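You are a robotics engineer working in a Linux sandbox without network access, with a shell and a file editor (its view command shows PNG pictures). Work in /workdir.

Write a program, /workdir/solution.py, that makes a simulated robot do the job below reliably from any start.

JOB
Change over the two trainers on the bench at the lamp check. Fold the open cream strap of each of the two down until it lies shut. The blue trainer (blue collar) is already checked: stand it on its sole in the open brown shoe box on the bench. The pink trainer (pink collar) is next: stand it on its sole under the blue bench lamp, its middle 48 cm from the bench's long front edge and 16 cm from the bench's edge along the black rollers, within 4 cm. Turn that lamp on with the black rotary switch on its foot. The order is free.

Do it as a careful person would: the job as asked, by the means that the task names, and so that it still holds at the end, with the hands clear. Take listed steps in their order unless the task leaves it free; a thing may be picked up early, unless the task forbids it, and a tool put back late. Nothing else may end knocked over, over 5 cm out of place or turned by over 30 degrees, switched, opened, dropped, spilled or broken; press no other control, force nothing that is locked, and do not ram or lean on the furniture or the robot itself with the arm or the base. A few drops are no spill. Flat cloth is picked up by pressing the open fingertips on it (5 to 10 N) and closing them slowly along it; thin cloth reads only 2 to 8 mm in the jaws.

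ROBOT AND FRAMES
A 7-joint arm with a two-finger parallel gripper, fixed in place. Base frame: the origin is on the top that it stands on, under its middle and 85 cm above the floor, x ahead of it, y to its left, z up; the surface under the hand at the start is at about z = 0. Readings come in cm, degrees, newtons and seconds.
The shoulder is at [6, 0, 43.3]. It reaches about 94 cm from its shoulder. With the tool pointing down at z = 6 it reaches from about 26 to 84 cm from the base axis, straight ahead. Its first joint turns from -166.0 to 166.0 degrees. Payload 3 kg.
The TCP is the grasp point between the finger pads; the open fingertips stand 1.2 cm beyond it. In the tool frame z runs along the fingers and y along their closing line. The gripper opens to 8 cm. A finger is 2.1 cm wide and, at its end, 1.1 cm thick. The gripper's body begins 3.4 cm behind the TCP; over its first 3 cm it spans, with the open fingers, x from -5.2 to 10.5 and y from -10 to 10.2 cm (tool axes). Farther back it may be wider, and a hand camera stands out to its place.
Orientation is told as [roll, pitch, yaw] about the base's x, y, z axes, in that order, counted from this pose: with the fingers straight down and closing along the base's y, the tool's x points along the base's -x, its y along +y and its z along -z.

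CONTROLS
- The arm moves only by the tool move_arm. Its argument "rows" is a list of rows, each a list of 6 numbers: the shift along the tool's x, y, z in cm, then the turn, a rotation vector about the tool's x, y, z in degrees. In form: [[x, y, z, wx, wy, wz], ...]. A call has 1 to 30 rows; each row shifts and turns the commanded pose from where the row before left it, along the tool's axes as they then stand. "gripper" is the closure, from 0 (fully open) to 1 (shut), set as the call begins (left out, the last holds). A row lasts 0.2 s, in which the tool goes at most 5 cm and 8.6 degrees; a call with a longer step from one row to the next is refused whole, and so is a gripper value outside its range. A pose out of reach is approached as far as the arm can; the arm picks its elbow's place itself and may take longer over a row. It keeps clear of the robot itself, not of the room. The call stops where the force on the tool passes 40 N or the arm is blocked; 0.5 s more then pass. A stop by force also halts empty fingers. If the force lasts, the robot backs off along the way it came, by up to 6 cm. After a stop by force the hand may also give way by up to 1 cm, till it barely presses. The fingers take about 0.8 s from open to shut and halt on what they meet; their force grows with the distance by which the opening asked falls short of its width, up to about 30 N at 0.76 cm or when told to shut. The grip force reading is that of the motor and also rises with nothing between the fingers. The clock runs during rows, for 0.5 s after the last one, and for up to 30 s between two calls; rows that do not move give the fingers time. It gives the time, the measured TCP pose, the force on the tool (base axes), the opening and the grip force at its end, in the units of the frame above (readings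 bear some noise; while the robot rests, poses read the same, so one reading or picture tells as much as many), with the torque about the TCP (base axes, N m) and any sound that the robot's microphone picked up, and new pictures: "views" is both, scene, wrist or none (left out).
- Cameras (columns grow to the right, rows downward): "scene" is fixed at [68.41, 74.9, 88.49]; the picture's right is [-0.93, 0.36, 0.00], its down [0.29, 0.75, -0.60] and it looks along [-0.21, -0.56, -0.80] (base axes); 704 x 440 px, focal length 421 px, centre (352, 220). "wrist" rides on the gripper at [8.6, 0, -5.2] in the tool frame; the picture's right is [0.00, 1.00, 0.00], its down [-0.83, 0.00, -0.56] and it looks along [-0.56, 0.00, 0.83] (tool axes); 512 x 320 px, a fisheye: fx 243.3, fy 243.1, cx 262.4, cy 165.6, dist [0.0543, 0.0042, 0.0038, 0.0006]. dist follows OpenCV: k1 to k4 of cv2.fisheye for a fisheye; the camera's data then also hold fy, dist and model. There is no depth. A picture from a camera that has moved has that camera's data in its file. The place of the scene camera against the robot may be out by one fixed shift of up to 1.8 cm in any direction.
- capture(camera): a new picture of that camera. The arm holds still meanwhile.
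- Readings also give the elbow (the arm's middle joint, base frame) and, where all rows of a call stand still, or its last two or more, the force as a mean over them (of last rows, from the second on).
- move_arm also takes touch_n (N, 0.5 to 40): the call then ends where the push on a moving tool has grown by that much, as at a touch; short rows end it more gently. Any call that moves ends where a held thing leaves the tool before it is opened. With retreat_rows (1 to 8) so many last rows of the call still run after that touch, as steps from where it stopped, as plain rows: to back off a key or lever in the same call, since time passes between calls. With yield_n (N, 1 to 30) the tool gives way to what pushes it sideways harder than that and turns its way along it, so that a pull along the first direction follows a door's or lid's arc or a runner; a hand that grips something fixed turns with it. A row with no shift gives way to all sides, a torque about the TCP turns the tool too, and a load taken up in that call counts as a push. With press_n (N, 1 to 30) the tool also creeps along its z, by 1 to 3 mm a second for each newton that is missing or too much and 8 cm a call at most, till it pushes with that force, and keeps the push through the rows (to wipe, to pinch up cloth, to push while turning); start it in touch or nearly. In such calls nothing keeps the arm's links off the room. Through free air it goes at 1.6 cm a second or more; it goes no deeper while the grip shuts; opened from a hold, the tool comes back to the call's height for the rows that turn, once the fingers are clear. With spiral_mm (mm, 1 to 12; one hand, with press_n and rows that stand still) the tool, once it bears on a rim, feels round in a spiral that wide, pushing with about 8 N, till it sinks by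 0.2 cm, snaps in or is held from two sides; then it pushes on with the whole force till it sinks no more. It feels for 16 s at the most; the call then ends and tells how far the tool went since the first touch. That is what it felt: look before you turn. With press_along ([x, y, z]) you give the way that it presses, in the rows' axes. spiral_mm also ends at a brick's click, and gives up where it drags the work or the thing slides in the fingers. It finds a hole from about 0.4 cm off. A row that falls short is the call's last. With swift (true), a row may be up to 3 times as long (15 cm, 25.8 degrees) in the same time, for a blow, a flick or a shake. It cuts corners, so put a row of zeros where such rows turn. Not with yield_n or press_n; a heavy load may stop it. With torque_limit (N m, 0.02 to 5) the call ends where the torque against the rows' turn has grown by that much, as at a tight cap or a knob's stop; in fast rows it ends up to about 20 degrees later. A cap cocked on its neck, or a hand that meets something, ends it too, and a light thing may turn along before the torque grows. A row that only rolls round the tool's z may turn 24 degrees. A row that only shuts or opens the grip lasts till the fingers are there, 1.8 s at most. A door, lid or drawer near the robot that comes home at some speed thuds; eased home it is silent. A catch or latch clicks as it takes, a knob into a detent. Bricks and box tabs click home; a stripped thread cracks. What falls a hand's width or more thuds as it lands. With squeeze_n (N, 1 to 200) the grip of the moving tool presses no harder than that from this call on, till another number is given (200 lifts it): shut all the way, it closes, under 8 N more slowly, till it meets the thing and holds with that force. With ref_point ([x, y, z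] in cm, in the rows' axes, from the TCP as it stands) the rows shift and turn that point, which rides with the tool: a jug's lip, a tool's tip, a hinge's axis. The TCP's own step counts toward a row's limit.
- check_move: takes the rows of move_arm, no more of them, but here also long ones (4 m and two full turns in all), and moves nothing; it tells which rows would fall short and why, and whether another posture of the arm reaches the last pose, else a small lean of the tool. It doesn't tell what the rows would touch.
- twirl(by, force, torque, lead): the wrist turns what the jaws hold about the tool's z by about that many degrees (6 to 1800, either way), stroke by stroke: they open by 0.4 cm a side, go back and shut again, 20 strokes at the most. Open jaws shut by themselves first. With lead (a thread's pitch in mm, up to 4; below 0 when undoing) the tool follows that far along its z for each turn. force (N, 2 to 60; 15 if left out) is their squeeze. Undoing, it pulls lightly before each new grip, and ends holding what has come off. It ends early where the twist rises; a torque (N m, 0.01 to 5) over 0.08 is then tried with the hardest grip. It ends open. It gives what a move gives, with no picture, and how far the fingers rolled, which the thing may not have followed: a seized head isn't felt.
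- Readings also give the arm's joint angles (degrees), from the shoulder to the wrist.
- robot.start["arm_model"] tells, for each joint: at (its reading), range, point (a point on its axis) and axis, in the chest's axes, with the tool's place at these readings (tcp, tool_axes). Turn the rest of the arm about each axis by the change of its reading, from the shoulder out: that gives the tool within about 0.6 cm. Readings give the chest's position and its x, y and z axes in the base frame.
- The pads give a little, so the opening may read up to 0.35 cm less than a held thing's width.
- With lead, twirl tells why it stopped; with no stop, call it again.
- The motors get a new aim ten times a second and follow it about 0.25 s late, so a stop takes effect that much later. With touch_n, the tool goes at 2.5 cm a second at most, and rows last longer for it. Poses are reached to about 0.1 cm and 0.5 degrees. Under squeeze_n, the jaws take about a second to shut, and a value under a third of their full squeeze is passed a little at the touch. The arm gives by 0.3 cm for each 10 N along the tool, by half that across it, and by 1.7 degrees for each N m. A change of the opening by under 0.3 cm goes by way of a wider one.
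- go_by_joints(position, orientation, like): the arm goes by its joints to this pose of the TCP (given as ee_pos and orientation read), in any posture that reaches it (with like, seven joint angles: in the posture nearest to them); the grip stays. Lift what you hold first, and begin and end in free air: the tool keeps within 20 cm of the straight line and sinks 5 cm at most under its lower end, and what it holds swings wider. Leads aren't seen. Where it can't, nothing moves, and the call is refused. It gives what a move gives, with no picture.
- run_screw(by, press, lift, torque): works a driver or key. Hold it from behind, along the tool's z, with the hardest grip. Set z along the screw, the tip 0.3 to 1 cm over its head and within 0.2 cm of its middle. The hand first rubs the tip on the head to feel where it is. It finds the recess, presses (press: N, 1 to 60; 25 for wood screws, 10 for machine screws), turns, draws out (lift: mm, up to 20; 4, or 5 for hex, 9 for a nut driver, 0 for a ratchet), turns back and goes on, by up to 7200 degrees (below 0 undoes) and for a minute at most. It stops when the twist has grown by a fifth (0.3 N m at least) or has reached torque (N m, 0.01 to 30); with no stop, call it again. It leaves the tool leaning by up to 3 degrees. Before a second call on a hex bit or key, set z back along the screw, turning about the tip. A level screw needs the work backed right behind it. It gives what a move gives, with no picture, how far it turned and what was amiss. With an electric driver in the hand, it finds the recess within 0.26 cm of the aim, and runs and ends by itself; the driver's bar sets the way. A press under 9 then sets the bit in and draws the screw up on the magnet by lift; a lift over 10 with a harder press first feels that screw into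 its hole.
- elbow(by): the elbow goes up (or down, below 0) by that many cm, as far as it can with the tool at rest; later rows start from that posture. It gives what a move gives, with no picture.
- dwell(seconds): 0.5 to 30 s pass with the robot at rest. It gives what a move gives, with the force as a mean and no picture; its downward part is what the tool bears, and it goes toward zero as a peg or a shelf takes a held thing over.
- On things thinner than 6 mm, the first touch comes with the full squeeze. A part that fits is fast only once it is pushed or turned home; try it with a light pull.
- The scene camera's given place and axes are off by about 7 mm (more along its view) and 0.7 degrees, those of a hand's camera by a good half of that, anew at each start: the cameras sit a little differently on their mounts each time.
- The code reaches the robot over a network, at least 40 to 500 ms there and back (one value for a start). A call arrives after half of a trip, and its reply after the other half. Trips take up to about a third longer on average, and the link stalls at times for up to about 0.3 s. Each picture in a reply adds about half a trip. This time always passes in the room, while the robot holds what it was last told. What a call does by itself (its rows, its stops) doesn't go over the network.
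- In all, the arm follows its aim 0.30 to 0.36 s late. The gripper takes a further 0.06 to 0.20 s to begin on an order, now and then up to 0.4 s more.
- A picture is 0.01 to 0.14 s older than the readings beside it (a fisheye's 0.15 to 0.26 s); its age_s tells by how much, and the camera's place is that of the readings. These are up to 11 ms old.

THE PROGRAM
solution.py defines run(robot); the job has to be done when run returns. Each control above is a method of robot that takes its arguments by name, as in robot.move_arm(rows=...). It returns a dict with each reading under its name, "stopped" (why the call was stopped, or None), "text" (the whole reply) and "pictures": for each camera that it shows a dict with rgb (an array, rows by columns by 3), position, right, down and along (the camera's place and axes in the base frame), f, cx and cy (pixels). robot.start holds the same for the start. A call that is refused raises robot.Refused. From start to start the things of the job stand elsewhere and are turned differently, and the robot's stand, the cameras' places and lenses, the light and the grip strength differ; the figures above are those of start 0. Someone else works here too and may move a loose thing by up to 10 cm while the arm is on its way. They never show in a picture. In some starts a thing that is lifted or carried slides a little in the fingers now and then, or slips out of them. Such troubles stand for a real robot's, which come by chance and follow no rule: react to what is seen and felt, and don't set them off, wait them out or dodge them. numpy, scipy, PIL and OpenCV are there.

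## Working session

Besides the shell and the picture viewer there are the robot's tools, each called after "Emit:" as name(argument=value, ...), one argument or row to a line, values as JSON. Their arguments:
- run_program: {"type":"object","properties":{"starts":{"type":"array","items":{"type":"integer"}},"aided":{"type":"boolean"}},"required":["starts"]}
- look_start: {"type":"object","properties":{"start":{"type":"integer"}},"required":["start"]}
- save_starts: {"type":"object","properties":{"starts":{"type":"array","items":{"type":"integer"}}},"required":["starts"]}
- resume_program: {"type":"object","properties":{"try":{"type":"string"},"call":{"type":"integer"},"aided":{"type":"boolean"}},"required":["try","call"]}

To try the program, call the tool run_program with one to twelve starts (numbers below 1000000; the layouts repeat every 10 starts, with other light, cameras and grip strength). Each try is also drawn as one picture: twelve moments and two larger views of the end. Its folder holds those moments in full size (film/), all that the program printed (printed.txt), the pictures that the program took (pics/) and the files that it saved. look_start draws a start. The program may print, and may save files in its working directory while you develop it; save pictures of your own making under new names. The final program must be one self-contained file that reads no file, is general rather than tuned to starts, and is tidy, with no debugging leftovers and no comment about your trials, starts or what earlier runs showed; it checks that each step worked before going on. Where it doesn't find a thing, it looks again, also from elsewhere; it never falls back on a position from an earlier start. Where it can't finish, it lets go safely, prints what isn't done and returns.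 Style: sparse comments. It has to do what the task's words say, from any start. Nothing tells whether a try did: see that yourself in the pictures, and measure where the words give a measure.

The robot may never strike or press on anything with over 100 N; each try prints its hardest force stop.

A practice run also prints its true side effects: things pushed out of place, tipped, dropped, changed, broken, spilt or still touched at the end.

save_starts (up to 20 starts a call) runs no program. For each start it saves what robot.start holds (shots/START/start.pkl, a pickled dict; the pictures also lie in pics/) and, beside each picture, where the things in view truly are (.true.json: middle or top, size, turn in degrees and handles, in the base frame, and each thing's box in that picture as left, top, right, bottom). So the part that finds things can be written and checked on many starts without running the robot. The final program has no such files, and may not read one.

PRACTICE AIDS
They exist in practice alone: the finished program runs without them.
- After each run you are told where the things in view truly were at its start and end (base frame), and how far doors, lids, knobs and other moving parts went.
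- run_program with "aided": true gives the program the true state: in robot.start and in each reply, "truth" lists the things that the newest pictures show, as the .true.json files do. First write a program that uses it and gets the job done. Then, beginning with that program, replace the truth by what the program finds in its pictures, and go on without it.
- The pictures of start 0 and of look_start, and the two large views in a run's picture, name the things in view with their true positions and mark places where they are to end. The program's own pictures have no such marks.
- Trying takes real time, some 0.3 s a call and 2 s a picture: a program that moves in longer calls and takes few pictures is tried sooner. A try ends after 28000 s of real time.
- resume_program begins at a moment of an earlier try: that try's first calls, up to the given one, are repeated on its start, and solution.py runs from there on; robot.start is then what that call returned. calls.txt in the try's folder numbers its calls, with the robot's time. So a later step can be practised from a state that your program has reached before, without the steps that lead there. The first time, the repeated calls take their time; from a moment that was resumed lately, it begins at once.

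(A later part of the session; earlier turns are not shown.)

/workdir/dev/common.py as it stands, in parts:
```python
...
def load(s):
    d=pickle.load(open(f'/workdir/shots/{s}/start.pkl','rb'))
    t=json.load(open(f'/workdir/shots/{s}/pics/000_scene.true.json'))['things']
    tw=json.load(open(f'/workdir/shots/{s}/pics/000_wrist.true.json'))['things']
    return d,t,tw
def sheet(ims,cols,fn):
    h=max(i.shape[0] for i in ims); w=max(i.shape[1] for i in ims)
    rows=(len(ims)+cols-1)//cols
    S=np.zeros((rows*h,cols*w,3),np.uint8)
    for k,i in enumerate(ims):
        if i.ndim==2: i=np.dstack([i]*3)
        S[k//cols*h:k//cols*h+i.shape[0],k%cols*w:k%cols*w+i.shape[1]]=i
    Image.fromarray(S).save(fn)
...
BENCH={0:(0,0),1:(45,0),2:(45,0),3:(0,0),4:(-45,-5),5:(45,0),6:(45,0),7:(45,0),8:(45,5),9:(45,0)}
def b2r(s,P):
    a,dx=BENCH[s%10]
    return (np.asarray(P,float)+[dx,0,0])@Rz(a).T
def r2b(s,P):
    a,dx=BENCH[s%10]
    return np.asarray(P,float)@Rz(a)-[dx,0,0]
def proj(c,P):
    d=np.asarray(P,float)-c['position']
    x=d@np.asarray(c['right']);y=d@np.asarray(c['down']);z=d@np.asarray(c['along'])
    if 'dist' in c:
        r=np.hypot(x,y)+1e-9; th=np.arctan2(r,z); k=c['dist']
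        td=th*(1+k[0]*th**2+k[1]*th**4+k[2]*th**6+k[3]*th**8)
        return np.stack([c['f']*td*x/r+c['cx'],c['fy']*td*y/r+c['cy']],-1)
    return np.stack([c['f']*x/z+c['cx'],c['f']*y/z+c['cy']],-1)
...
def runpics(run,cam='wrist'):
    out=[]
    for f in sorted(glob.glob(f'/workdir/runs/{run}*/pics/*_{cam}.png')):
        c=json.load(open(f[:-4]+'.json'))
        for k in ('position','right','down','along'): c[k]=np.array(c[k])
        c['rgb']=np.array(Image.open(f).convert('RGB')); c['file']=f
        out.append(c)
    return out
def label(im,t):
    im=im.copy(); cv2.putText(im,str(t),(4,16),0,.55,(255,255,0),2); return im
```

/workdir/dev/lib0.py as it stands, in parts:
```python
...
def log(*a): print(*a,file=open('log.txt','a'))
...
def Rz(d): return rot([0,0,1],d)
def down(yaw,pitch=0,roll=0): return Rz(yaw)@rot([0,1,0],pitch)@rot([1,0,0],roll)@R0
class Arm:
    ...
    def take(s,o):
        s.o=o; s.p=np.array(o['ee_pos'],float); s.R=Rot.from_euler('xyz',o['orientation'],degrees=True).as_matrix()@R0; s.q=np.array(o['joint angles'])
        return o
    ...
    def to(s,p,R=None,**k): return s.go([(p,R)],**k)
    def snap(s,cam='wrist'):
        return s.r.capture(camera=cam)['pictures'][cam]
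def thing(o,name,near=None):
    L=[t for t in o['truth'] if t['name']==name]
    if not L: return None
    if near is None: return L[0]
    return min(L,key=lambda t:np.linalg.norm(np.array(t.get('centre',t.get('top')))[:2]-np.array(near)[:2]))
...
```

Emit:
resume_program(
  try="004_start10",
  call=20,
  aided=true,
)

```text
start 10: the program ran to its end; ended at 295 s after 129 calls; force stops 4, the hardest at 50 N; side effects: none; picture: runs/005_start10/film.png
truly, at the start (base frame, cm): hook-and-loop strap middle [46.8, 3.5, 9.6], turned to 110.1 degrees (shut 0.0, open 120.0); left trainer middle [47.3, -3.4, 6.6], turned -172.0 degrees; box top [76.8, 31.6, 0.4], turned 177.0 degrees; hook-and-loop strap middle [41.1, 31.3, 9.6], turned to 110.1 degrees (shut 0.0, open 120.0); left trainer middle [45.2, 25.7, 6.6], turned -139.0 degrees; bench lamp switch middle [42.0, -31.0, 4.3], turned to 0.0 degrees (shut 0.0, open 60.0); conveyor speed switch middle [69.1, 14.0, 34.0], turned to 0.0 degrees (shut 0.0, open 60.0); ledge lamp switch middle [69.1, 14.0, 42.5], turned to 60.0 degrees (shut 0.0, open 60.0); conveyor stop button middle [76.3, 14.0, 34.0], slid to -0.0 (shut 0.0, open 0.4); heater switch middle [76.3, 14.0, 42.5], turned to 60.0 degrees (shut 0.0, open 60.0); shoe box middle [76.8, 31.6, 7.5], turned 177.0 degrees
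truly, at the end (base frame, cm): hook-and-loop strap middle [46.8, 3.5, 9.6], turned to 110.1 degrees (shut 0.0, open 120.0); left trainer middle [47.3, -3.4, 6.6], turned -172.0 degrees; box top [76.8, 31.6, 0.4], turned 177.0 degrees; hook-and-loop strap middle [50.1, 28.3, 9.4], turned to -0.0 degrees (shut 0.0, open 120.0); left trainer middle [49.4, 27.9, 6.6], turned -140.0 degrees; bench lamp switch middle [42.0, -31.0, 4.3], turned to 0.0 degrees (shut 0.0, open 60.0); conveyor speed switch middle [69.1, 14.0, 34.0], turned to 0.0 degrees (shut 0.0, open 60.0); shoe box middle [76.8, 31.6, 7.5], turned 177.0 degrees; ledge lamp switch middle [69.1, 14.0, 42.5], turned to 60.0 degrees (shut 0.0, open 60.0); conveyor stop button middle [76.3, 14.0, 34.0], slid to -0.0 (shut 0.0, open 0.4); heater switch middle [76.3, 14.0, 42.5], turned to 60.0 degrees (shut 0.0, open 60.0); conveyor start button middle [83.5, 14.0, 34.0], slid to -0.0 (shut 0.0, open 0.4)
truly, parts that move: hook-and-loop strap turns from 0 (shut) to 120 (open) degrees: 110.1 at the start, 110.1 to 110.1 on the way, 110.1 at the end; hook-and-loop strap turns from 0 (shut) to 120 (open) degrees: 110.1 at the start, 110.1 to 110.6 on the way, 110.6 at the end; bench lamp switch turns from 0 (shut) to 60 (open) degrees: 0 at the start, 0 to 0 on the way, 0 at the end; conveyor speed switch turns from 0 (shut) to 60 (open) degrees: 0 at the start, 0 to 0 on the way, 0 at the end; ledge lamp switch turns from 0 (shut) to 60 (open) degrees: 60 at the start, 60 to 60 on the way, 60 at the end; conveyor stop button slides from 0 (shut) to 4 (open) mm: -0 at the start, -0 to -0 on the way, -0 at the end; heater switch turns from 0 (shut) to 60 (open) degrees: 60 at the start, 60 to 60 on the way, 60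 at the end; hook-and-loop strap turns from 0 (shut) to 120 (open) degrees: 102.8 at the start, 102.8 to 102.8 on the way, 102.8 at the end
```

```bash
cd /workdir; d=$(ls -d runs/* | tail -1); echo $d; ls $d; grep "PROBE\|GRIP" $d/log.txt
```

```text
runs/005_start10
calls.txt
film
film.png
log.txt
pics
printed.txt
solution.py
PROBE -10 0 10.4 True
PROBE -8.5 0 6.7 True
PROBE -7 0 6.7 True
PROBE -5.5 0 7.2 True
PROBE -4 0 8.7 True
PROBE -2.5 0 8.7 True
PROBE -1 0 8.7 True
PROBE 1 0 8.6 True
PROBE 3 0 7.5 True
PROBE 5 0 5.2 True
PROBE 7 0 4.2 False
PROBE 9 0 4.1 False
GRIP -4.5 10 0 at [-4.5  0.1  9.9] w 5.51 5.4 tilt 20 [46.8, 26.0, 8.8] [0.17, -0.04, -2.19] -0.0
GRIP -3.5 10 0 at [-3.5  0.  10.1] w 5.39 5.39 tilt 19 [46.5, 25.7, 9.1] [0.03, -0.01, -2.11] -0.0
GRIP -2.5 10 0 at [-2.5 -0.2 10.2] w 4.66 1.15 tilt 0 [45.6, 25.6, 7.7] [-0.05, -0.1, -2.15] -0.0
GRIP -3.5 9.3 0 at [-3.6  0.2  9.9] w 5.43 5.4 tilt 19 [46.7, 26.0, 8.9] [-0.13, -0.11, -1.95] -0.0
GRIP -4 9.5 -20 at [-3.7  0.  10.3] w 5.35 1.16 tilt 1 [47.1, 26.7, 6.7] [0.71, 0.3, 0.28] -0.0
GRIP -2.8 9.3 -20 at [-2.6 -0.1  9.8] w 6.58 6.57 tilt 1 [47.1, 26.7, 10.8] [0.03, 0.15, -2.08] 0.5
GRIP -1.5 8.5 -35 at [-2.3  0.6  9.4] w 6.86 6.86 tilt 0 [47.9, 26.9, 6.6] [-0.43, 0.29, -0.06] 0.1
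GRIP -2 7.8 -35 at [-2.3  0.2  9.5] w 6.87 6.86 tilt 0 [47.8, 26.9, 6.6] [-0.17, 0.23, 0.07] 0.2
GRIP 0 7.5 -20 at [0.3 0.1 8.2] w 7.16 7.13 tilt 1 [47.8, 27.0, 10.6] [0.07, 0.01, -2.27] 0.4
GRIP 2 6.5 0 at [2.1 0.  8.7] w 1.32 0.02 tilt 0 [49.4, 27.9, 6.6] [-0.15, -0.23, 0.04] -0.0
```

```bash
cd /workdir; d=$(ls -d runs/* | tail -1); head -4 $d/log.txt | cut -c1-200; grep -n "stopped" $d/log.txt | sed 's/q \[[^]]*\]//' | cut -c1-210 | tail -12; sed -n 18,23p runs/004_start10/calls.txt
```

```text
go [49.6 29.4 11.3] -> [49.53 29.39 11.25] [-0.3, -0.1, 40.9] q [ 26.6  32.2   6.  129.5 -10.8  18.6   1.1] F [0.5, -0.2, 0.0] w 8.01 t 36.8  
go [53.9 31.4 16. ] -> [53.57 31.63 16.03] [0.1, 0.0, 38.3] q [ 25.2  30.1   7.9 121.8  -8.   28.5   0.7] F [0.0, 0.5, -0.1] w 8.01 t 38.3  
go [53.9 31.4  5. ] -> [54.17 31.18 11.58] [-0.1, -0.1, 38.4] q [ 25.8  36.4   6.4 119.6  -9.4  24.3   1.1] F [-0.1, -0.9, 0.1] w 8.01 t 41.8 stopped in row 14: the force on the tool changed by as muc
PROBE -10 0 10.4 True
39:go [42.1 22.1  5. ] -> [42.18 22.12  6.36] [-0.1, 0.1, 38.1]  F [-0.5, -0.5, 0.2] w 8.01 t 103.7 stopped in row 21: the force on the tool changed by as much as was asked; the commanded pose now lies on the r
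70:go [47.8 27.2 11. ] -> [47.81 27.08 12.94] [-0.2, 0.3, 37.9]  F [-1.1, -0.3, 0.9] w 1.16 t 171.8 stopped in row 3: the force on the tool passed its limit at 50 N (the readings are from after the stop); the c
74:go [48.6 27.8  9.3] -> [48.71 27.65  9.88] [-0.2, 0.0, 37.7]  F [-1.5, 0.5, 0.4] w 7.97 t 181.0 stopped in row 8: the force on the tool changed by as much as was asked; the commanded pose now lies on the row
81:go [49.2 28.2  9.5] -> [48.95 27.98 10.27] [0.1, -20.0, 39.6]  F [-0.7, -0.7, 0.3] w 8.03 t 198.3 stopped in row 7: the force on the tool changed by as much as was asked; the commanded pose now lies on the r
82:go [49.  28.  14.3] -> [48.85 27.96 14.23] [-0.1, -20.0, 40.1]  F [-0.2, -0.7, -0.7] w 1.17 t 203.0 stopped in row 4: the held thing left the tool; the commanded pose is now the measured one 
84:go [49.  28.  10.3] -> [48.96 27.88 14.  ] [-0.2, -20.3, 39.7]  F [1.4, -0.8, 2.4] w 1.16 t 207.1 stopped in row 4: the force on the tool passed its limit at 40 N (the readings are from after the stop); the 
88:go [49.4 28.2  9.3] -> [49.13 28.18  9.82] [-0.2, -20.0, 35.9]  F [-0.1, -0.3, 2.2] w 7.97 t 216.0 stopped in row 7: the force on the tool changed by as much as was asked; the commanded pose now lies on the 
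96: -1.470e+01] F [-1.8, -0.2, 0.9] w 7.99 t 238.8 stopped in row 8: the force on the tool changed by as much as was asked; the commanded pose now lies on the row's line, as far along as the tool got 
110:go [47.8 26.9  7.5] -> [47.63 26.66  8.2 ] [-0.1, -19.9, 38.3]  F [-1.1, -0.6, 0.4] w 7.99 t 266.8 stopped in row 7: the force on the tool changed by as much as was asked; the commanded pose now lies on the
113:go [47.6 26.7  8.2] -> [47.74 26.58 11.22] [-0.4, -20.9, 38.1]  F [-0.9, -1.0, 12.1] w 1.72 t 274.6 stopped in row 4: the held thing left the tool; the commanded pose is now the measured one 
117:go [47.5 26.2  6.5] -> [47.4  26.15  8.74] [0.0, -0.3, 40.2]  F [-1.1, -0.6, 1.1] w 7.99 t 283.7 stopped in row 6: the force on the tool changed by as much as was asked; the commanded pose now lies on the r
120:go [47.4 26.1 10.1] -> [47.36 26.17 10.18] [0.2, 0.1, 40.1]  F [-0.4, -0.5, 0.2] w 0.02 t 291.6 stopped in row 4: the force on the tool passed its limit at 40 N (the readings are from after the stop); the c
18 30.1 s move_arm
19 31.5 s move_arm
20 35.8 s move_arm
21 38.2 s move_arm
22 40.1 s move_arm
23 42.5 s move_arm
```

```bash
cd /workdir; cat dev/lib0.py > solution.py; cat >> solution.py <<'E'
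def run(robot):
    a=Arm(robot)
    c=np.array([45.2,25.7,0])
    def shoe():
        t=thing(a.o,'left trainer',c)
        return np.array(t['centre'][:2]+[0]),t['yaw'],t
    a.to(a.p+[0,0,8],views='both')
    a.take(robot.move_arm(rows=[[0]*6],gripper=1))
    c,yaw,t=shoe(); S=Rz(yaw); R=down(yaw+180)
    for x,y in [(-11.5,0),(-10,0),(-8.5,0),(-7,0),(-5.5,0),(-4,0),(-2.5,0),(-1,0),(1,0),(3,0),(5,0),(7,0),(9,0),(-6.5,2.5),(-6.5,-2.5)]:
        g=c+S@[x,y,0]
        a.to(g+[0,0,15.5 if x<0 else 13.5],R); o=a.to(g+[0,0,5],R,touch_n=1.5,step=.4)
        log('PROBE',x,y,round(a.p[2]-1.2,1),bool(o['stopped']))
        a.to(g+[0,0,15.5 if x<0 else 13.5],R)
        c,yaw,t=shoe(); S=Rz(yaw); R=down(yaw+180)
    a.to(c+[0,0,18],R)
    def test(name,g,R,op):
        a.take(robot.move_arm(rows=[[0]*6],gripper=op))
        a.to(g-R[:,2]*7,R); a.to(g-R[:,2]*7,R)
        o=a.to(g,R,touch_n=3,step=1); p=S.T@(a.p-c)
        o=a.take(robot.move_arm(rows=[[0]*6],gripper=1)); w=o['grip_width']
        p0=a.p.copy()
        a.to(p0+[0,0,5],R,step=1); o=a.take(robot.dwell(seconds=2))
        t=shoe()[2]; a.snap('scene')
        log('GRIP',name,'at',p.round(1),'w',w,o['grip_width'],'tilt',t['tilt'],t['centre'],o['mean force'],thing(o,'hook-and-loop strap',c)['now'])
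        a.to(p0,R,step=.5,touch_n=8); a.take(robot.move_arm(rows=[[0]*6],gripper=op))
        a.to(a.p-R[:,2]*8,R)
    for x,y,z,pt,tw,op in [(-5.5,0,9.5,15,0,0),(-4.5,0,9.5,25,0,0),(-6,2,9.5,0,0,.5),(-6,-2,9.5,0,0,.5),(-3,0,9.5,0,90,.3),(-10,0,9,0,90,.5)]:
        c,yaw,t=shoe(); S=Rz(yaw); R=down(yaw+180,pt)@Rz(tw)
        test((x,y,z,pt,tw),c+S@[x,y,z],R,op)
E
```

```text
(no output)
```

Emit:
resume_program(
  try="004_start10",
  call=20,
  aided=true,
)

```text
start 10: the program ran to its end; ended at 248 s after 114 calls; force stops 1, the hardest at 40 N; side effects: none; picture: runs/006_start10/film.png
truly, at the start (base frame, cm): hook-and-loop strap middle [46.8, 3.5, 9.6], turned to 110.1 degrees (shut 0.0, open 120.0); left trainer middle [47.3, -3.4, 6.6], turned -172.0 degrees; box top [76.8, 31.6, 0.4], turned 177.0 degrees; hook-and-loop strap middle [41.1, 31.3, 9.6], turned to 110.1 degrees (shut 0.0, open 120.0); left trainer middle [45.2, 25.7, 6.6], turned -139.0 degrees; bench lamp switch middle [42.0, -31.0, 4.3], turned to 0.0 degrees (shut 0.0, open 60.0); conveyor speed switch middle [69.1, 14.0, 34.0], turned to 0.0 degrees (shut 0.0, open 60.0); ledge lamp switch middle [69.1, 14.0, 42.5], turned to 60.0 degrees (shut 0.0, open 60.0); conveyor stop button middle [76.3, 14.0, 34.0], slid to -0.0 (shut 0.0, open 0.4); heater switch middle [76.3, 14.0, 42.5], turned to 60.0 degrees (shut 0.0, open 60.0); shoe box middle [76.8, 31.6, 7.5], turned 177.0 degrees
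truly, at the end (base frame, cm): hook-and-loop strap middle [46.8, 3.5, 9.6], turned to 110.1 degrees (shut 0.0, open 120.0); left trainer middle [47.3, -3.4, 6.6], turned -172.0 degrees; box top [76.8, 31.6, 0.4], turned 177.0 degrees; hook-and-loop strap middle [49.7, 28.8, 9.4], turned to -0.0 degrees (shut 0.0, open 120.0); left trainer middle [49.0, 28.5, 6.6], turned -144.0 degrees; bench lamp switch middle [42.0, -31.0, 4.3], turned to 0.0 degrees (shut 0.0, open 60.0); shoe box middle [76.8, 31.6, 7.5], turned 177.0 degrees; conveyor speed switch middle [69.1, 14.0, 34.0], turned to 0.0 degrees (shut 0.0, open 60.0); conveyor stop button middle [76.3, 14.0, 34.0], slid to -0.0 (shut 0.0, open 0.4); ledge lamp switch middle [69.1, 14.0, 42.5], turned to 60.0 degrees (shut 0.0, open 60.0); heater switch middle [76.3, 14.0, 42.5], turned to 60.0 degrees (shut 0.0, open 60.0); conveyor start button middle [83.5, 14.0, 34.0], slid to -0.0 (shut 0.0, open 0.4); main switch middle [83.5, 14.0, 42.5], turned to 60.0 degrees (shut 0.0, open 60.0); outfeed curtain strip middle [87.7, 4.7, 11.2], turned to -0.0 degrees (shut 0.0, open 80.0)
truly, parts that move: hook-and-loop strap turns from 0 (shut) to 120 (open) degrees: 110.1 at the start, 110.1 to 110.1 on the way, 110.1 at the end; hook-and-loop strap turns from 0 (shut) to 120 (open) degrees: 110.1 at the start, 110.1 to 110.1 on the way, 110.1 at the end; bench lamp switch turns from 0 (shut) to 60 (open) degrees: 0 at the start, 0 to 0 on the way, 0 at the end; conveyor speed switch turns from 0 (shut) to 60 (open) degrees: 0 at the start, 0 to 0 on the way, 0 at the end; ledge lamp switch turns from 0 (shut) to 60 (open) degrees: 60 at the start, 60 to 60 on the way, 60 at the end; conveyor stop button slides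 from 0 (shut) to 4 (open) mm: -0 at the start, -0 to -0 on the way, -0 at the end; heater switch turns from 0 (shut) to 60 (open) degrees: 60 at the start, 60 to 60 on the way, 60 at the end; hook-and-loop strap turns from 0 (shut) to 120 (open) degrees: -0 at the start, -0 to -0 on the way, -0 at the end
```

```bash
cd /workdir; d=$(ls -d runs/* | tail -1); grep "PROBE\|GRIP" $d/log.txt
```

```text
PROBE -11.5 0 10.4 True
PROBE -10 0 11.4 True
PROBE -8.5 0 10.9 True
PROBE -7 0 8.6 True
PROBE -5.5 0 8.9 True
PROBE -4 0 11.3 True
PROBE -2.5 0 13.3 True
PROBE -1 0 13.2 True
PROBE 1 0 10.6 True
PROBE 3 0 8.7 True
PROBE 5 0 7.4 True
PROBE 7 0 6.5 True
PROBE 9 0 5.9 True
PROBE -6.5 2.5 10.1 True
PROBE -6.5 -2.5 10.2 True
GRIP (-5.5, 0, 9.5, 15, 0) at [-5.4  0.2  9.5] w 5.61 5.59 tilt 1 [46.1, 25.3, 11.5] [-0.03, 0.21, -2.05] -0.0
GRIP (-4.5, 0, 9.5, 25, 0) at [-4.7 -0.1  9.6] w 5.63 5.63 tilt 1 [46.0, 25.3, 11.7] [0.05, -0.04, -2.03] -0.0
GRIP (-6, 2, 9.5, 0, 0) at [-5.9  2.  10. ] w 0.46 0.46 tilt 16 [45.4, 26.4, 12.4] [0.08, -0.08, -1.92] -0.0
GRIP (-6, -2, 9.5, 0, 0) at [-6.  -1.9  9.9] w 0.49 0.49 tilt 14 [45.2, 27.0, 12.4] [0.07, -0.22, -2.03] -0.0
GRIP (-3, 0, 9.5, 0, 90) at [-2.8 -0.  11.8] w 2.63 1.79 tilt 16 [47.8, 27.4, 10.7] [0.06, -0.11, -1.98] -0.0
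GRIP (-10, 0, 9, 0, 90) at [-10.    0.   12.5] w 0.02 0.02 tilt 0 [49.1, 28.5, 6.6] [0.11, -0.14, -0.1] -0.0
```

```bash
cd /workdir/dev; python3 -c "
from common import *
import collections
D=collections.defaultdict(set)
for s in range(20):
    d,t,tw=load(s)
    for x in t+tw:
        p=r2b(s,x.get('centre',x.get('top')))
        if x['name'] not in('hook-and-loop strap','left trainer','box','shoe box'): D[x['name']].add(tuple(float(v) for v in np.round(p*2)/2)+tuple(x.get('size',())))
for k,v in D.items(): print(k,sorted(v)[:3],len(v))
for s in [10,11,12,13,14,25,16,17,18,19]:
    if s>19: continue
    d,t,tw=load(s)
    print(s,[(x['name'][:4],r2b(s,x.get('centre',x.get('top'))).round(0)[:2].tolist(),(x['yaw']-BENCH[s%10][0]+180)%360-180) for x in t if x['name'] in('left trainer','box')])
"
cat > arm0.py <<'E'
import numpy as np
def turn(axis, deg):
    a = np.asarray(axis, float); a = a / np.linalg.norm(a)
    k = np.cross(np.eye(3), a)
    t = np.radians(np.asarray(deg, float))[..., None, None]
    return np.eye(3) + np.sin(t) * k + (1 - np.cos(t)) * (k @ k)
class Chain:
    def __init__(self, start):
        m = start["arm_model"]
        chest, axes = np.array(start["chest position"]), np.array(start["chest axes"])
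        self.at = np.array(m["at"]); self.lo, self.hi = np.array(m["range"]).T
        self.points = np.array(m["point"]) @ axes + chest
        self.axes = np.array(m["axis"]) @ axes
        self.tcp = np.array(m["tcp"]) @ axes + chest
        self.tool = (np.array(m["tool_axes"]) @ axes).T
    def forward(self, q):
        q = np.atleast_2d(q)
        R, t = np.tile(np.eye(3), (len(q), 1, 1)), np.zeros((len(q), 3))
        P, A = [], []
        for i in range(7):
            p = R @ self.points[i] + t
            P.append(p); A.append(R @ self.axes[i])
            R = R @ turn(self.axes[i], q[:, i] - self.at[i])
            t = p - R @ self.points[i]
        return R @ self.tcp + t, R @ self.tool, np.stack(P, 1), np.stack(A, 1)
HAND=np.array([[x,y,z,1.1] for x in(-1.6,1.6) for y in np.linspace(-9.2,9.2,9) for z in(-4.5,-6.7,-8.9)]+[[8.8,0,-5.6,2.4],[6,0,-7.5,2],[3.5,0,-9,2],[-3.6,0,-5,2.],[0,0,-12.5,4.8],[0,0,-17,4.8],[0,0,-21,5.],[0,0,-25,5.2],[-3.8,3.8,-12.5,3.6]])
def balls(ch,q):
    p,R,P,A=ch.forward(q)
    S,U,E,W=P[:,1],P[:,2],P[:,3],P[:,5]; a4,a5,a6=A[:,3],A[:,4],A[:,5]
    L=[(S+(U-S)*k,7) for k in(.3,.55,.8)]+[(E+5*a4,6.8),(E-5*a4,6.8),(W-33*a5,6.5),(W-26*a5,6.2),(W-20*a5+4*a6,5.5),(W-14*a5+7.5*a6,4.5),(W-7*a5+8.5*a6,4.8),(W+7.5*a6,5.8),(W,5.8)]
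    C=np.stack([c for c,r in L],1); r=np.array([r for c,r in L])
    return np.concatenate([C,HAND[:,:3]@R.transpose(0,2,1)+p[:,None]],1),np.r_[r,HAND[:,3]]
E
python3 -c "
from common import *
from arm0 import *
ims=[]
for s in (1,4,6,7,8,18):
    d,t,tw=load(s); ch=Chain(d); C,r=balls(ch,d['joint angles']); c=d['pictures']['scene']; im=c['rgb'].copy()
    M=np.zeros(im.shape[:2],np.uint8)
    for p,rr in zip(C[0],r):
        uv=proj(c,p); cv2.circle(M,tuple(int(v*8) for v in uv),int(8*rr*c['f']/((p-c['position'])@c['along'])),255,-1,shift=3)
    cv2.drawContours(im,cv2.findContours(M,cv2.RETR_LIST,cv2.CHAIN_APPROX_NONE)[0],-1,(255,0,255),1)
    u=proj(c,d['ee_pos']); x0=int(np.clip(u[0]-150,0,704-400)); ims.append(im[:300,x0:x0+400])
sheet(ims,3,'../viz/a.png')
"
```

```text
bench UV spot [(42.0, -10.0, 0.0, 26.0, 20.0)] 1
bench lamp switch [(42.0, -31.0, 4.5)] 1
lid [(25.0, -41.0, 14.5, 3.2, 3.2, 1.6), (52.5, -28.0, 14.5, 3.2, 3.2, 1.6)] 2
water bottle [(52.5, -28.0, 7.5, 6.0, 6.0, 14.8)] 1
conveyor speed switch [(69.0, 14.0, 34.0)] 1
conveyor roller [(59.5, -17.0, -1.5), (64.5, -17.0, -1.5), (69.5, -17.0, -1.5)] 4
ledge lamp switch [(69.0, 14.0, 42.5)] 1
conveyor stop button [(76.5, 14.0, 34.0)] 1
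heater switch [(76.5, 14.0, 42.5)] 1
glue syringe [(14.0, -20.0, 1.0, 17.0, 2.3, 2.3)] 1
cement cup [(25.0, -29.0, 2.5, 6.8, 6.6, 5.0)] 1
cleaner spray bottle trigger [(11.0, -37.0, 18.0)] 1
outfeed curtain strip [(87.5, -39.0, 11.0), (87.5, -28.0, 11.0), (87.5, -17.5, 11.0)] 5
conveyor start button [(83.5, 14.0, 34.0)] 1
main switch [(83.5, 14.0, 42.5)] 1
10 [('left', [47.0, -3.0], -172.0), ('box', [77.0, 32.0], 177.0), ('left', [45.0, 26.0], -139.0)]
11 [('left', [43.0, -4.0], 143.0), ('box', [73.0, 25.0], -23.0), ('left', [44.0, 22.0], 114.0)]
12 [('left', [40.0, -8.0], -21.0), ('box', [76.0, 26.0], -4.0), ('left', [45.0, 23.0], 110.0)]
13 [('left', [43.0, -7.0], -16.0), ('box', [74.0, 27.0], -56.0), ('left', [40.0, 28.0], -180.0)]
14 [('left', [45.0, -12.0], -180.0), ('box', [74.0, 27.0], 174.0), ('left', [44.0, 23.0], 62.0)]
16 [('left', [40.0, -2.0], -132.0), ('box', [73.0, 25.0], 68.0), ('left', [41.0, 26.0], -41.0)]
17 [('left', [45.0, -4.0], 147.0), ('box', [75.0, 30.0], -166.0), ('left', [40.0, 23.0], -17.0)]
18 [('left', [46.0, 5.0], -168.0), ('box', [70.0, 27.0], -180.0), ('left', [48.0, 31.0], -82.0)]
19 [('left', [45.0, -1.0], 77.0), ('box', [73.0, 25.0], -137.0), ('left', [41.0, 32.0], 137.0)]
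```

View /workdir/viz/a.png

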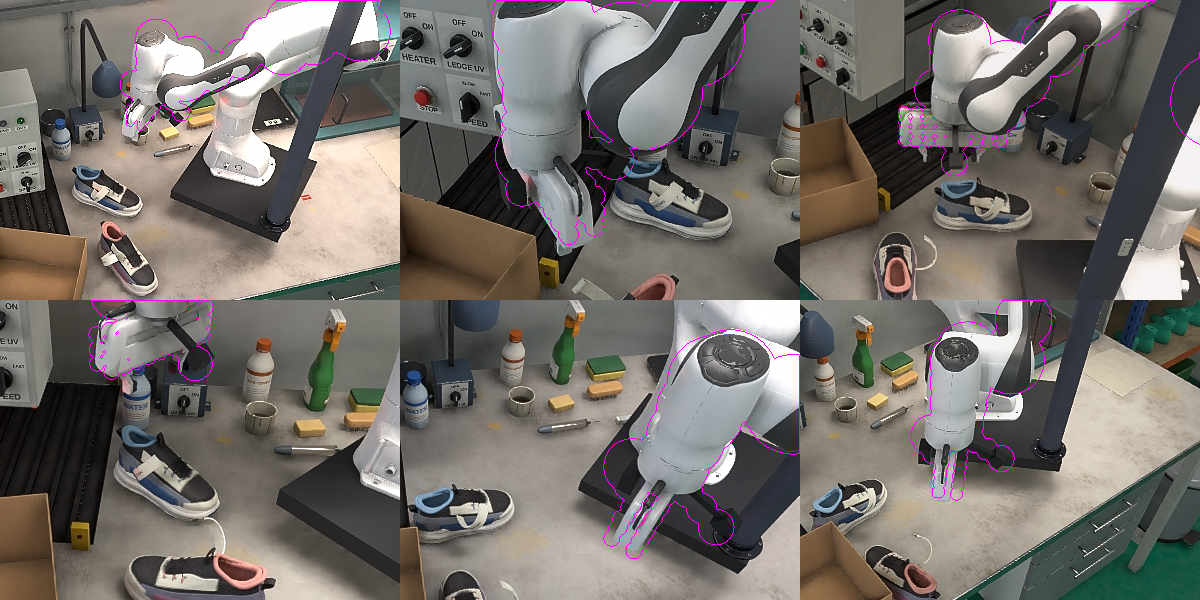

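```bash
cd /workdir/dev; cat > lampfit.py <<'E'
from common import *
P=runpics('003')
def ring(c,r,n=40): t=np.linspace(0,2*np.pi,n); return np.array(c)+np.c_[r*np.cos(t),r*np.sin(t),0*t]
def boxl(a,b):
    V=np.array([[x,y,z] for x in(a[0],b[0]) for y in(a[1],b[1]) for z in(a[2],b[2])])
    return [np.linspace(V[i],V[j],12) for i in range(8) for j in range(i) if bin(i^j).count('1')==1]
L=[ring([42,-10,37],4.5),ring([42,-10,42],4.5),ring([42,-10,46],1.8),np.array([[42,-37,8.5],[42,-37,36],[42,-35.5,41],[42,-32,44],[42,-10,48]])]
L+=boxl([37.5,-42,0],[46.5,-32,8.5])+boxl([65,-2,27],[88,13,54])+[np.linspace([0,40,0],[70,40,0],30),np.linspace([57.5,-46,0],[57.5,12,0],30),np.linspace([57.5,12,0],[88,12,0],30),np.linspace([0,-46,0],[88,-46,0],30)]
def draw(c,s,roi,k):
    im=cv2.resize(np.clip(c['rgb']*1.3,0,255).astype(np.uint8),None,fx=k,fy=k,interpolation=cv2.INTER_CUBIC)
    for l in L:
        W=b2r(s,l)
        if ((W-c['position'])@c['along']).min()<1: continue
        cv2.polylines(im,[((proj(c,W)+.5)*k).astype(np.int32)],False,(255,255,0),1)
    x,y,w,h=[int(v*k) for v in roi]
    return im[y:y+h,x:x+w]
if __name__=='__main__':
    ims=[draw(P[21],0,(170,80,250,240),2),draw(P[24],0,(130,80,250,240),2),draw(P[25],0,(0,40,250,280),1.7)]
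    ims+=[draw(load(s)[0]['pictures']['scene'],s,r,k) for s,r,k in[(1,(240,0,166,160),3),(2,(370,0,250,240),2),(13,(250,0,250,240),2)]]
    sheet(ims,3,'../viz/a.png')
E
python3 lampfit.py
```

```text
(no output)
```

View /workdir/viz/a.png

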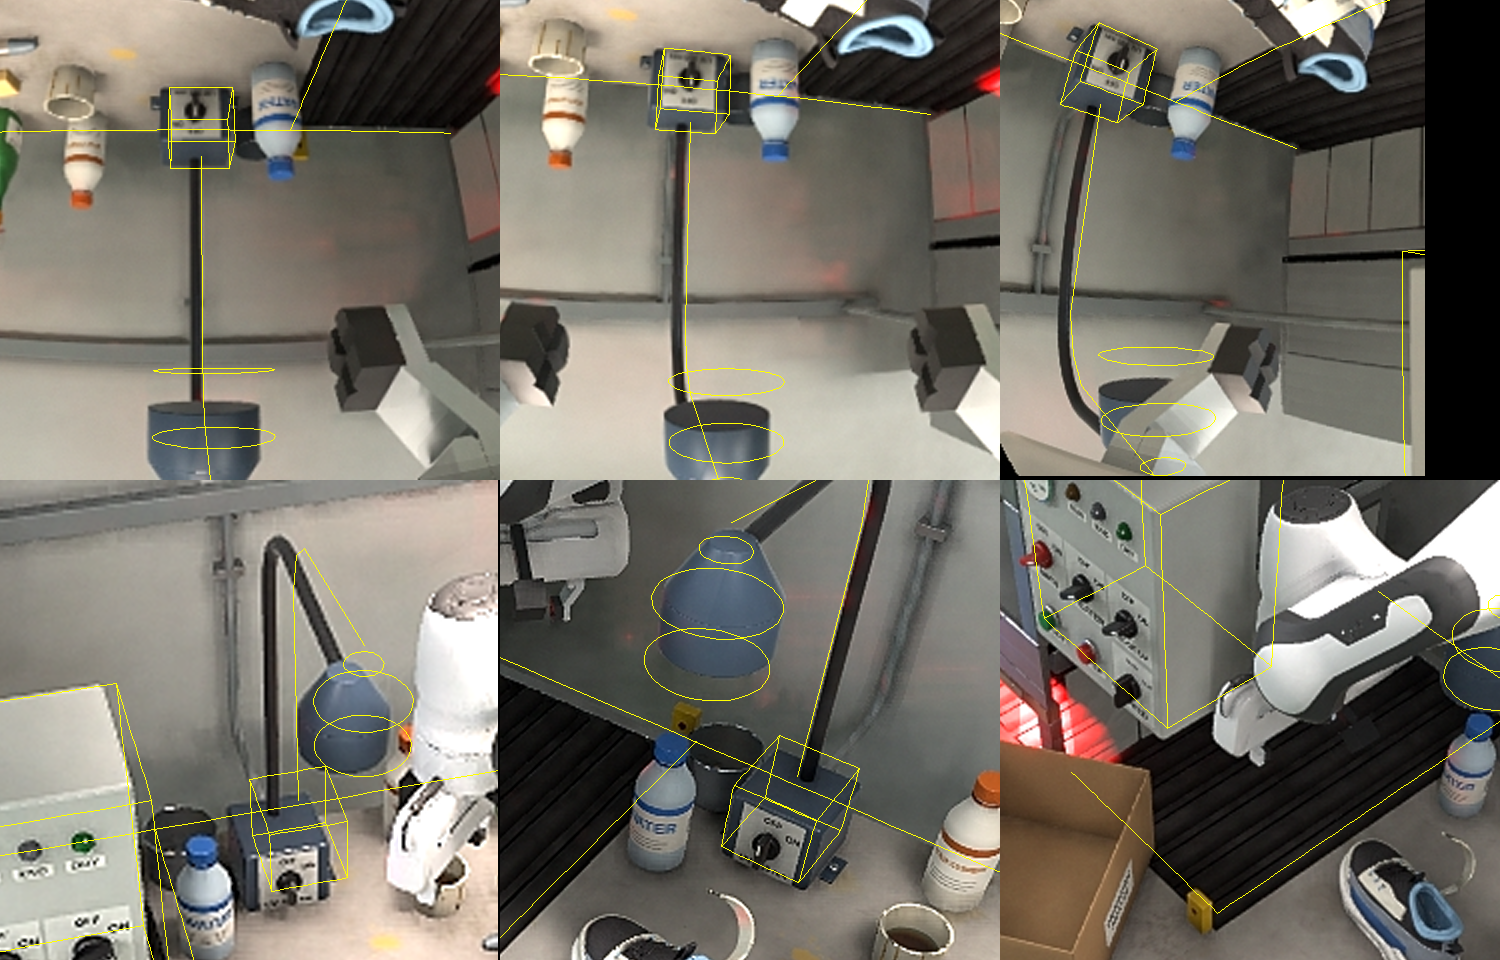

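```bash
cd /workdir; cat >> dev/arm0.py <<'E'
from scipy.spatial.transform import Rotation
def solve(ch,p,R,q,rounds=30):
    q=np.atleast_2d(q).astype(float)
    for _ in range(rounds):
        tp,tR,P,A=ch.forward(q)
        e=np.c_[(p-tp)/30,Rotation.from_matrix(R@tR.transpose(0,2,1)).as_rotvec()]
        J=np.concatenate([np.cross(A,tp[:,None]-P)/30,A],2)
        d=(J@np.linalg.solve(J.transpose(0,2,1)@J+1e-3*np.eye(6),e[...,None]))[...,0]
        d*=np.minimum(1,.5/(np.abs(d).max(1,keepdims=True)+1e-9))
        q=np.clip(q+np.degrees(d),ch.lo+4,ch.hi-4)
    return q,np.linalg.norm(e,axis=1)<2e-3
def euler(R): return Rotation.from_matrix(R@np.diag([-1.,1,-1])).as_euler('xyz',degrees=True).tolist()
E
cat dev/lib0.py dev/arm0.py > solution.py; cat >> solution.py <<'E'
def run(robot):
    a=Arm(robot); ch=Chain(robot.start)
    def gj(p,R,seed):
        q,ok=solve(ch,np.array(p,float),R,seed); q=q[0]; t=a.o['t']; q0=a.q
        o=a.take(robot.go_by_joints(position=list(map(float,p)),orientation=euler(R),like=q.tolist()))
        log('GJ',ok,'dq',np.abs(q-q0).max().round(0),'err',(a.q-q).round(1),(a.p-p).round(2),'fk',(ch.forward(a.q)[0][0]-a.p).round(2),'dt',round(o['t']-t,1),o['stopped'])
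    def mv(d):
        q,ok=solve(ch,a.p+d,a.R,a.q); q0=a.q; p=a.p+d; a.to(p,a.R,step=2)
        log('MV',(a.q-q0).round(1),'pred',(q[0]-q0).round(1),(a.p-p).round(2))
    gj([40,25,32],down(0),a.q)
    log(a.o['text'])
    gj([40,25,32],down(0),a.q+[40,0,-40,0,0,0,0]); mv([0,0,-10]); mv([0,0,10]); mv([0,0,0.01])
    gj([40,25,32],down(60,20),a.q+[-90,0,90,0,0,0,0]); mv([0,0,-10]); mv([0,8,0]); mv([0,-8,10])
    gj([40,25,32],down(120,20),[30,0,0,130,0,50,-90]); 
    gj([36,10,28],down(120,40),a.q); a.snap()
    for p,y,pt in [([34,-3,26],120,55),([31,-14,20],120,55),([34,-20,14],120,55),([37,-24,9],120,55),([36,-20,14],110,65),([38,-18,19],100,65)]:
        gj(p,down(y,pt),a.q); a.snap(); a.snap('scene'); log(a.q)
E
```

```text
(no output)
```

Emit:
run_program(
  starts=[10],
)

```text
start 10: the program crashed; ended at 28 s after 16 calls; force stops 0; side effects: none; picture: runs/007_start10/film.png
truly, at the start (base frame, cm): hook-and-loop strap middle [46.8, 3.5, 9.6], turned to 110.1 degrees (shut 0.0, open 120.0); left trainer middle [47.3, -3.4, 6.6], turned -172.0 degrees; box top [76.8, 31.6, 0.4], turned 177.0 degrees; hook-and-loop strap middle [41.1, 31.3, 9.6], turned to 110.1 degrees (shut 0.0, open 120.0); left trainer middle [45.2, 25.7, 6.6], turned -139.0 degrees; bench lamp switch middle [42.0, -31.0, 4.3], turned to 0.0 degrees (shut 0.0, open 60.0); conveyor speed switch middle [69.1, 14.0, 34.0], turned to 0.0 degrees (shut 0.0, open 60.0); ledge lamp switch middle [69.1, 14.0, 42.5], turned to 60.0 degrees (shut 0.0, open 60.0); conveyor stop button middle [76.3, 14.0, 34.0], slid to -0.0 (shut 0.0, open 0.4); heater switch middle [76.3, 14.0, 42.5], turned to 60.0 degrees (shut 0.0, open 60.0); shoe box middle [76.8, 31.6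, 7.5], turned 177.0 degrees
truly, at the end (base frame, cm): hook-and-loop strap middle [46.8, 3.5, 9.6], turned to 110.1 degrees (shut 0.0, open 120.0); left trainer middle [47.3, -3.4, 6.6], turned -172.0 degrees; box top [76.8, 31.6, 0.4], turned 177.0 degrees; hook-and-loop strap middle [41.1, 31.3, 9.6], turned to 110.1 degrees (shut 0.0, open 120.0); left trainer middle [45.2, 25.7, 6.6], turned -139.0 degrees; bench UV spot top [42.0, -10.0, 0.0], turned 180.0 degrees; bench lamp switch middle [42.0, -31.0, 4.3], turned to 0.0 degrees (shut 0.0, open 60.0); lid middle [52.5, -28.0, 14.4], turned 180.0 degrees; glue syringe middle [14.2, -20.1, 1.1], turned -176.0 degrees; cement cup middle [25.0, -29.0, 2.5], turned 180.0 degrees; water bottle middle [52.5, -28.0, 7.4], turned 180.0 degrees; conveyor speed switch middle [69.1, 14.0, 34.0], turned to 0.0 degrees (shut 0.0, open 60.0); conveyor roller middle [59.6, -16.9, -1.7], turned to 0.0 degrees (shut 0.0, open 360.0); lid middle [25.0, -41.0, 14.4], turned 180.0 degrees; crepe rubber block middle [14.0, -28.5, 1.1], turned -168.0 degrees; cleaner spray bottle trigger middle [11.0, -36.9, 18.0], turned to -0.0 degrees (shut 0.0, open 20.0)
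truly, parts that move: hook-and-loop strap turns from 0 (shut) to 120 (open) degrees: 110.1 at the start, 110.1 to 110.1 on the way, 110.1 at the end; hook-and-loop strap turns from 0 (shut) to 120 (open) degrees: 110.1 at the start, 110.1 to 110.1 on the way, 110.1 at the end; bench lamp switch turns from 0 (shut) to 60 (open) degrees: 0 at the start, 0 to 0 on the way, 0 at the end; conveyor speed switch turns from 0 (shut) to 60 (open) degrees: 0 at the start, 0 to 0 on the way, 0 at the end; ledge lamp switch turns from 0 (shut) to 60 (open) degrees: 60 at the start, 60 to 60 on the way, 60 at the end; conveyor stop button slides from 0 (shut) to 4 (open) mm: -0 at the start, -0 to -0 on the way, -0 at the end; heater switch turns from 0 (shut) to 60 (open) degrees: 60 at the start, 60 to 60 on the way, 60 at the end; conveyor start button slides from 0 (shut) to 4 (open) mm: -0 at the start, -0 to -0 on the way, -0 at the end
Traceback (most recent call last):
  File "solution.py", line 104, in run
    gj(p,down(y,pt),a.q); a.snap(); a.snap('scene'); log(a.q)
    ~~^^^^^^^^^^^^^^^^^^
  File "solution.py", line 92, in gj
    o=a.take(robot.go_by_joints(position=list(map(float,p)),orientation=euler(R),like=q.tolist()))
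             ~~~~~~~~~~~~~~~~~~^^^^^^^^^^^^^^^^^^^^^^^^^^^^^^^^^^^^^^^^^^^^^^^^^^^^^^^^^^^^^^^^^^
Refused: it found no way there; nothing moved
```

```bash
cd /workdir; d=$(ls -d runs/* | tail -1); grep -v "^go " $d/log.txt | cut -c1-200; cd dev; python3 -c "
from common import *
P=runpics('007');S=runpics('007','scene')
sheet([label(p['rgb'],i) for i,p in enumerate(P)][3:8]+[S[-3]['rgb'][:320,100:612]],3,'../viz/a.png')
"
```

```text
GJ [ True] dq 7.0 err [-0.1 -0.1  0.   0.   0.1 -0.1 -0.1] [ 0.01 -0.05  0.  ] fk [ 0.04 -0.    0.04] dt 1.2 None
t: 1.2
ee_pos: [40.01, 24.95, 32.0]
orientation: [0.1, 0.0, 0.0]
ft_force: [-0.4, 0.2, 0.2]
wrist_torque: [0.05, -0.02, -0.01]
grip_width: 8.01
grasp_force: 0.0
joint angles: [34.3, -11.7, 2.0, 150.0, 0.7, 41.6, 35.8]
elbow: [7.15, 1.18, 75.77]
chest position: [-0.0, 0.0, 43.29]
chest axes: [[1.0, 0.0, 0.0], [0.0, 1.0, 0.0], [0.0, 0.0, 1.0]]
GJ [ True] dq 36.0 err [-1.1  0.1  1.1 -0.   0.5 -0.  -0.3] [0.01 0.   0.05] fk [ 0.04 -0.01 -0.  ] dt 2.2 None
MV [  1.5  18.2   0.1   2.4  17.1 -18.  -12.8] pred [  4.5  18.   -2.5   2.6  17.1 -18.  -12.5] [ 0.18 -0.08 -0.05]
MV [  0.  -18.5  -1.4  -2.2 -17.8  17.9  13.5] pred [  7.1 -19.6  -9.1  -2.7 -20.8  18.6  15.3] [-0.36  0.17 -0.04]
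MV [-0.1  0.  -0.1 -0.1  0.   0.2 -0.1] pred [0.  0.  0.  0.  0.  0.1 0. ] [ 0.09 -0.07  0.1 ]
GJ [ True] dq 80.0 err [ 6.1  0.2 -6.2  0.1 -0.2  0.1  0.4] [-0.03 -0.02  0.03] fk [ 0.01 -0.04 -0.03] dt 3.3 None
MV [ -3.   15.6   2.1   2.3 -13.8 -12.3  11.7] pred [  0.   15.2  -1.    2.4 -12.9 -12.8  10.8] [-0.07  0.06  0.11]
MV [  8.1   9.   -0.2 -11.1  -2.4   5.5   8.2] pred [  7.2   9.5   0.9 -11.4  -3.1   5.8   8.7] [-0.03 -0.12  0.02]
MV [ -9.  -25.1   1.8   9.2  16.6   6.5 -20.4] pred [-14.1 -25.5   7.1   8.9  17.2   6.9 -20.6] [ 0.07 -0.12 -0.19]
GJ [ True] dq 42.0 err [-0.6 -0.2  0.6  0.2  0.1 -0.2 -0.2] [-0.05 -0.02  0.03] fk [0.02 0.02 0.02] dt 2.2 None
GJ [ True] dq 28.0 err [-1.  -0.   0.9  0.1  0.1 -0.4 -0.2] [ 0.02 -0.03 -0.04] fk [-0.   -0.03  0.  ] dt 1.8 None
GJ [False] dq 30.0 err [-77.2 -48.6  84.9  -8.7 -46.2 -78.3  71.9] [ 0.01 -0.01 -0.02] fk [ 0.03 -0.05 -0.02] dt 5.0 None
[ -62.7  -75.3   88.6  161.3 -128.   -26.    38.8]Traceback (most recent call last):
  File "<string>", line 4, in <module>
    sheet([label(p['rgb'],i) for i,p in enumerate(P)][3:8]+[S[-3]['rgb'][:320,100:612]],3,'../viz/a.png')
                                                            ~^^^^
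IndexError: list index out of range
```

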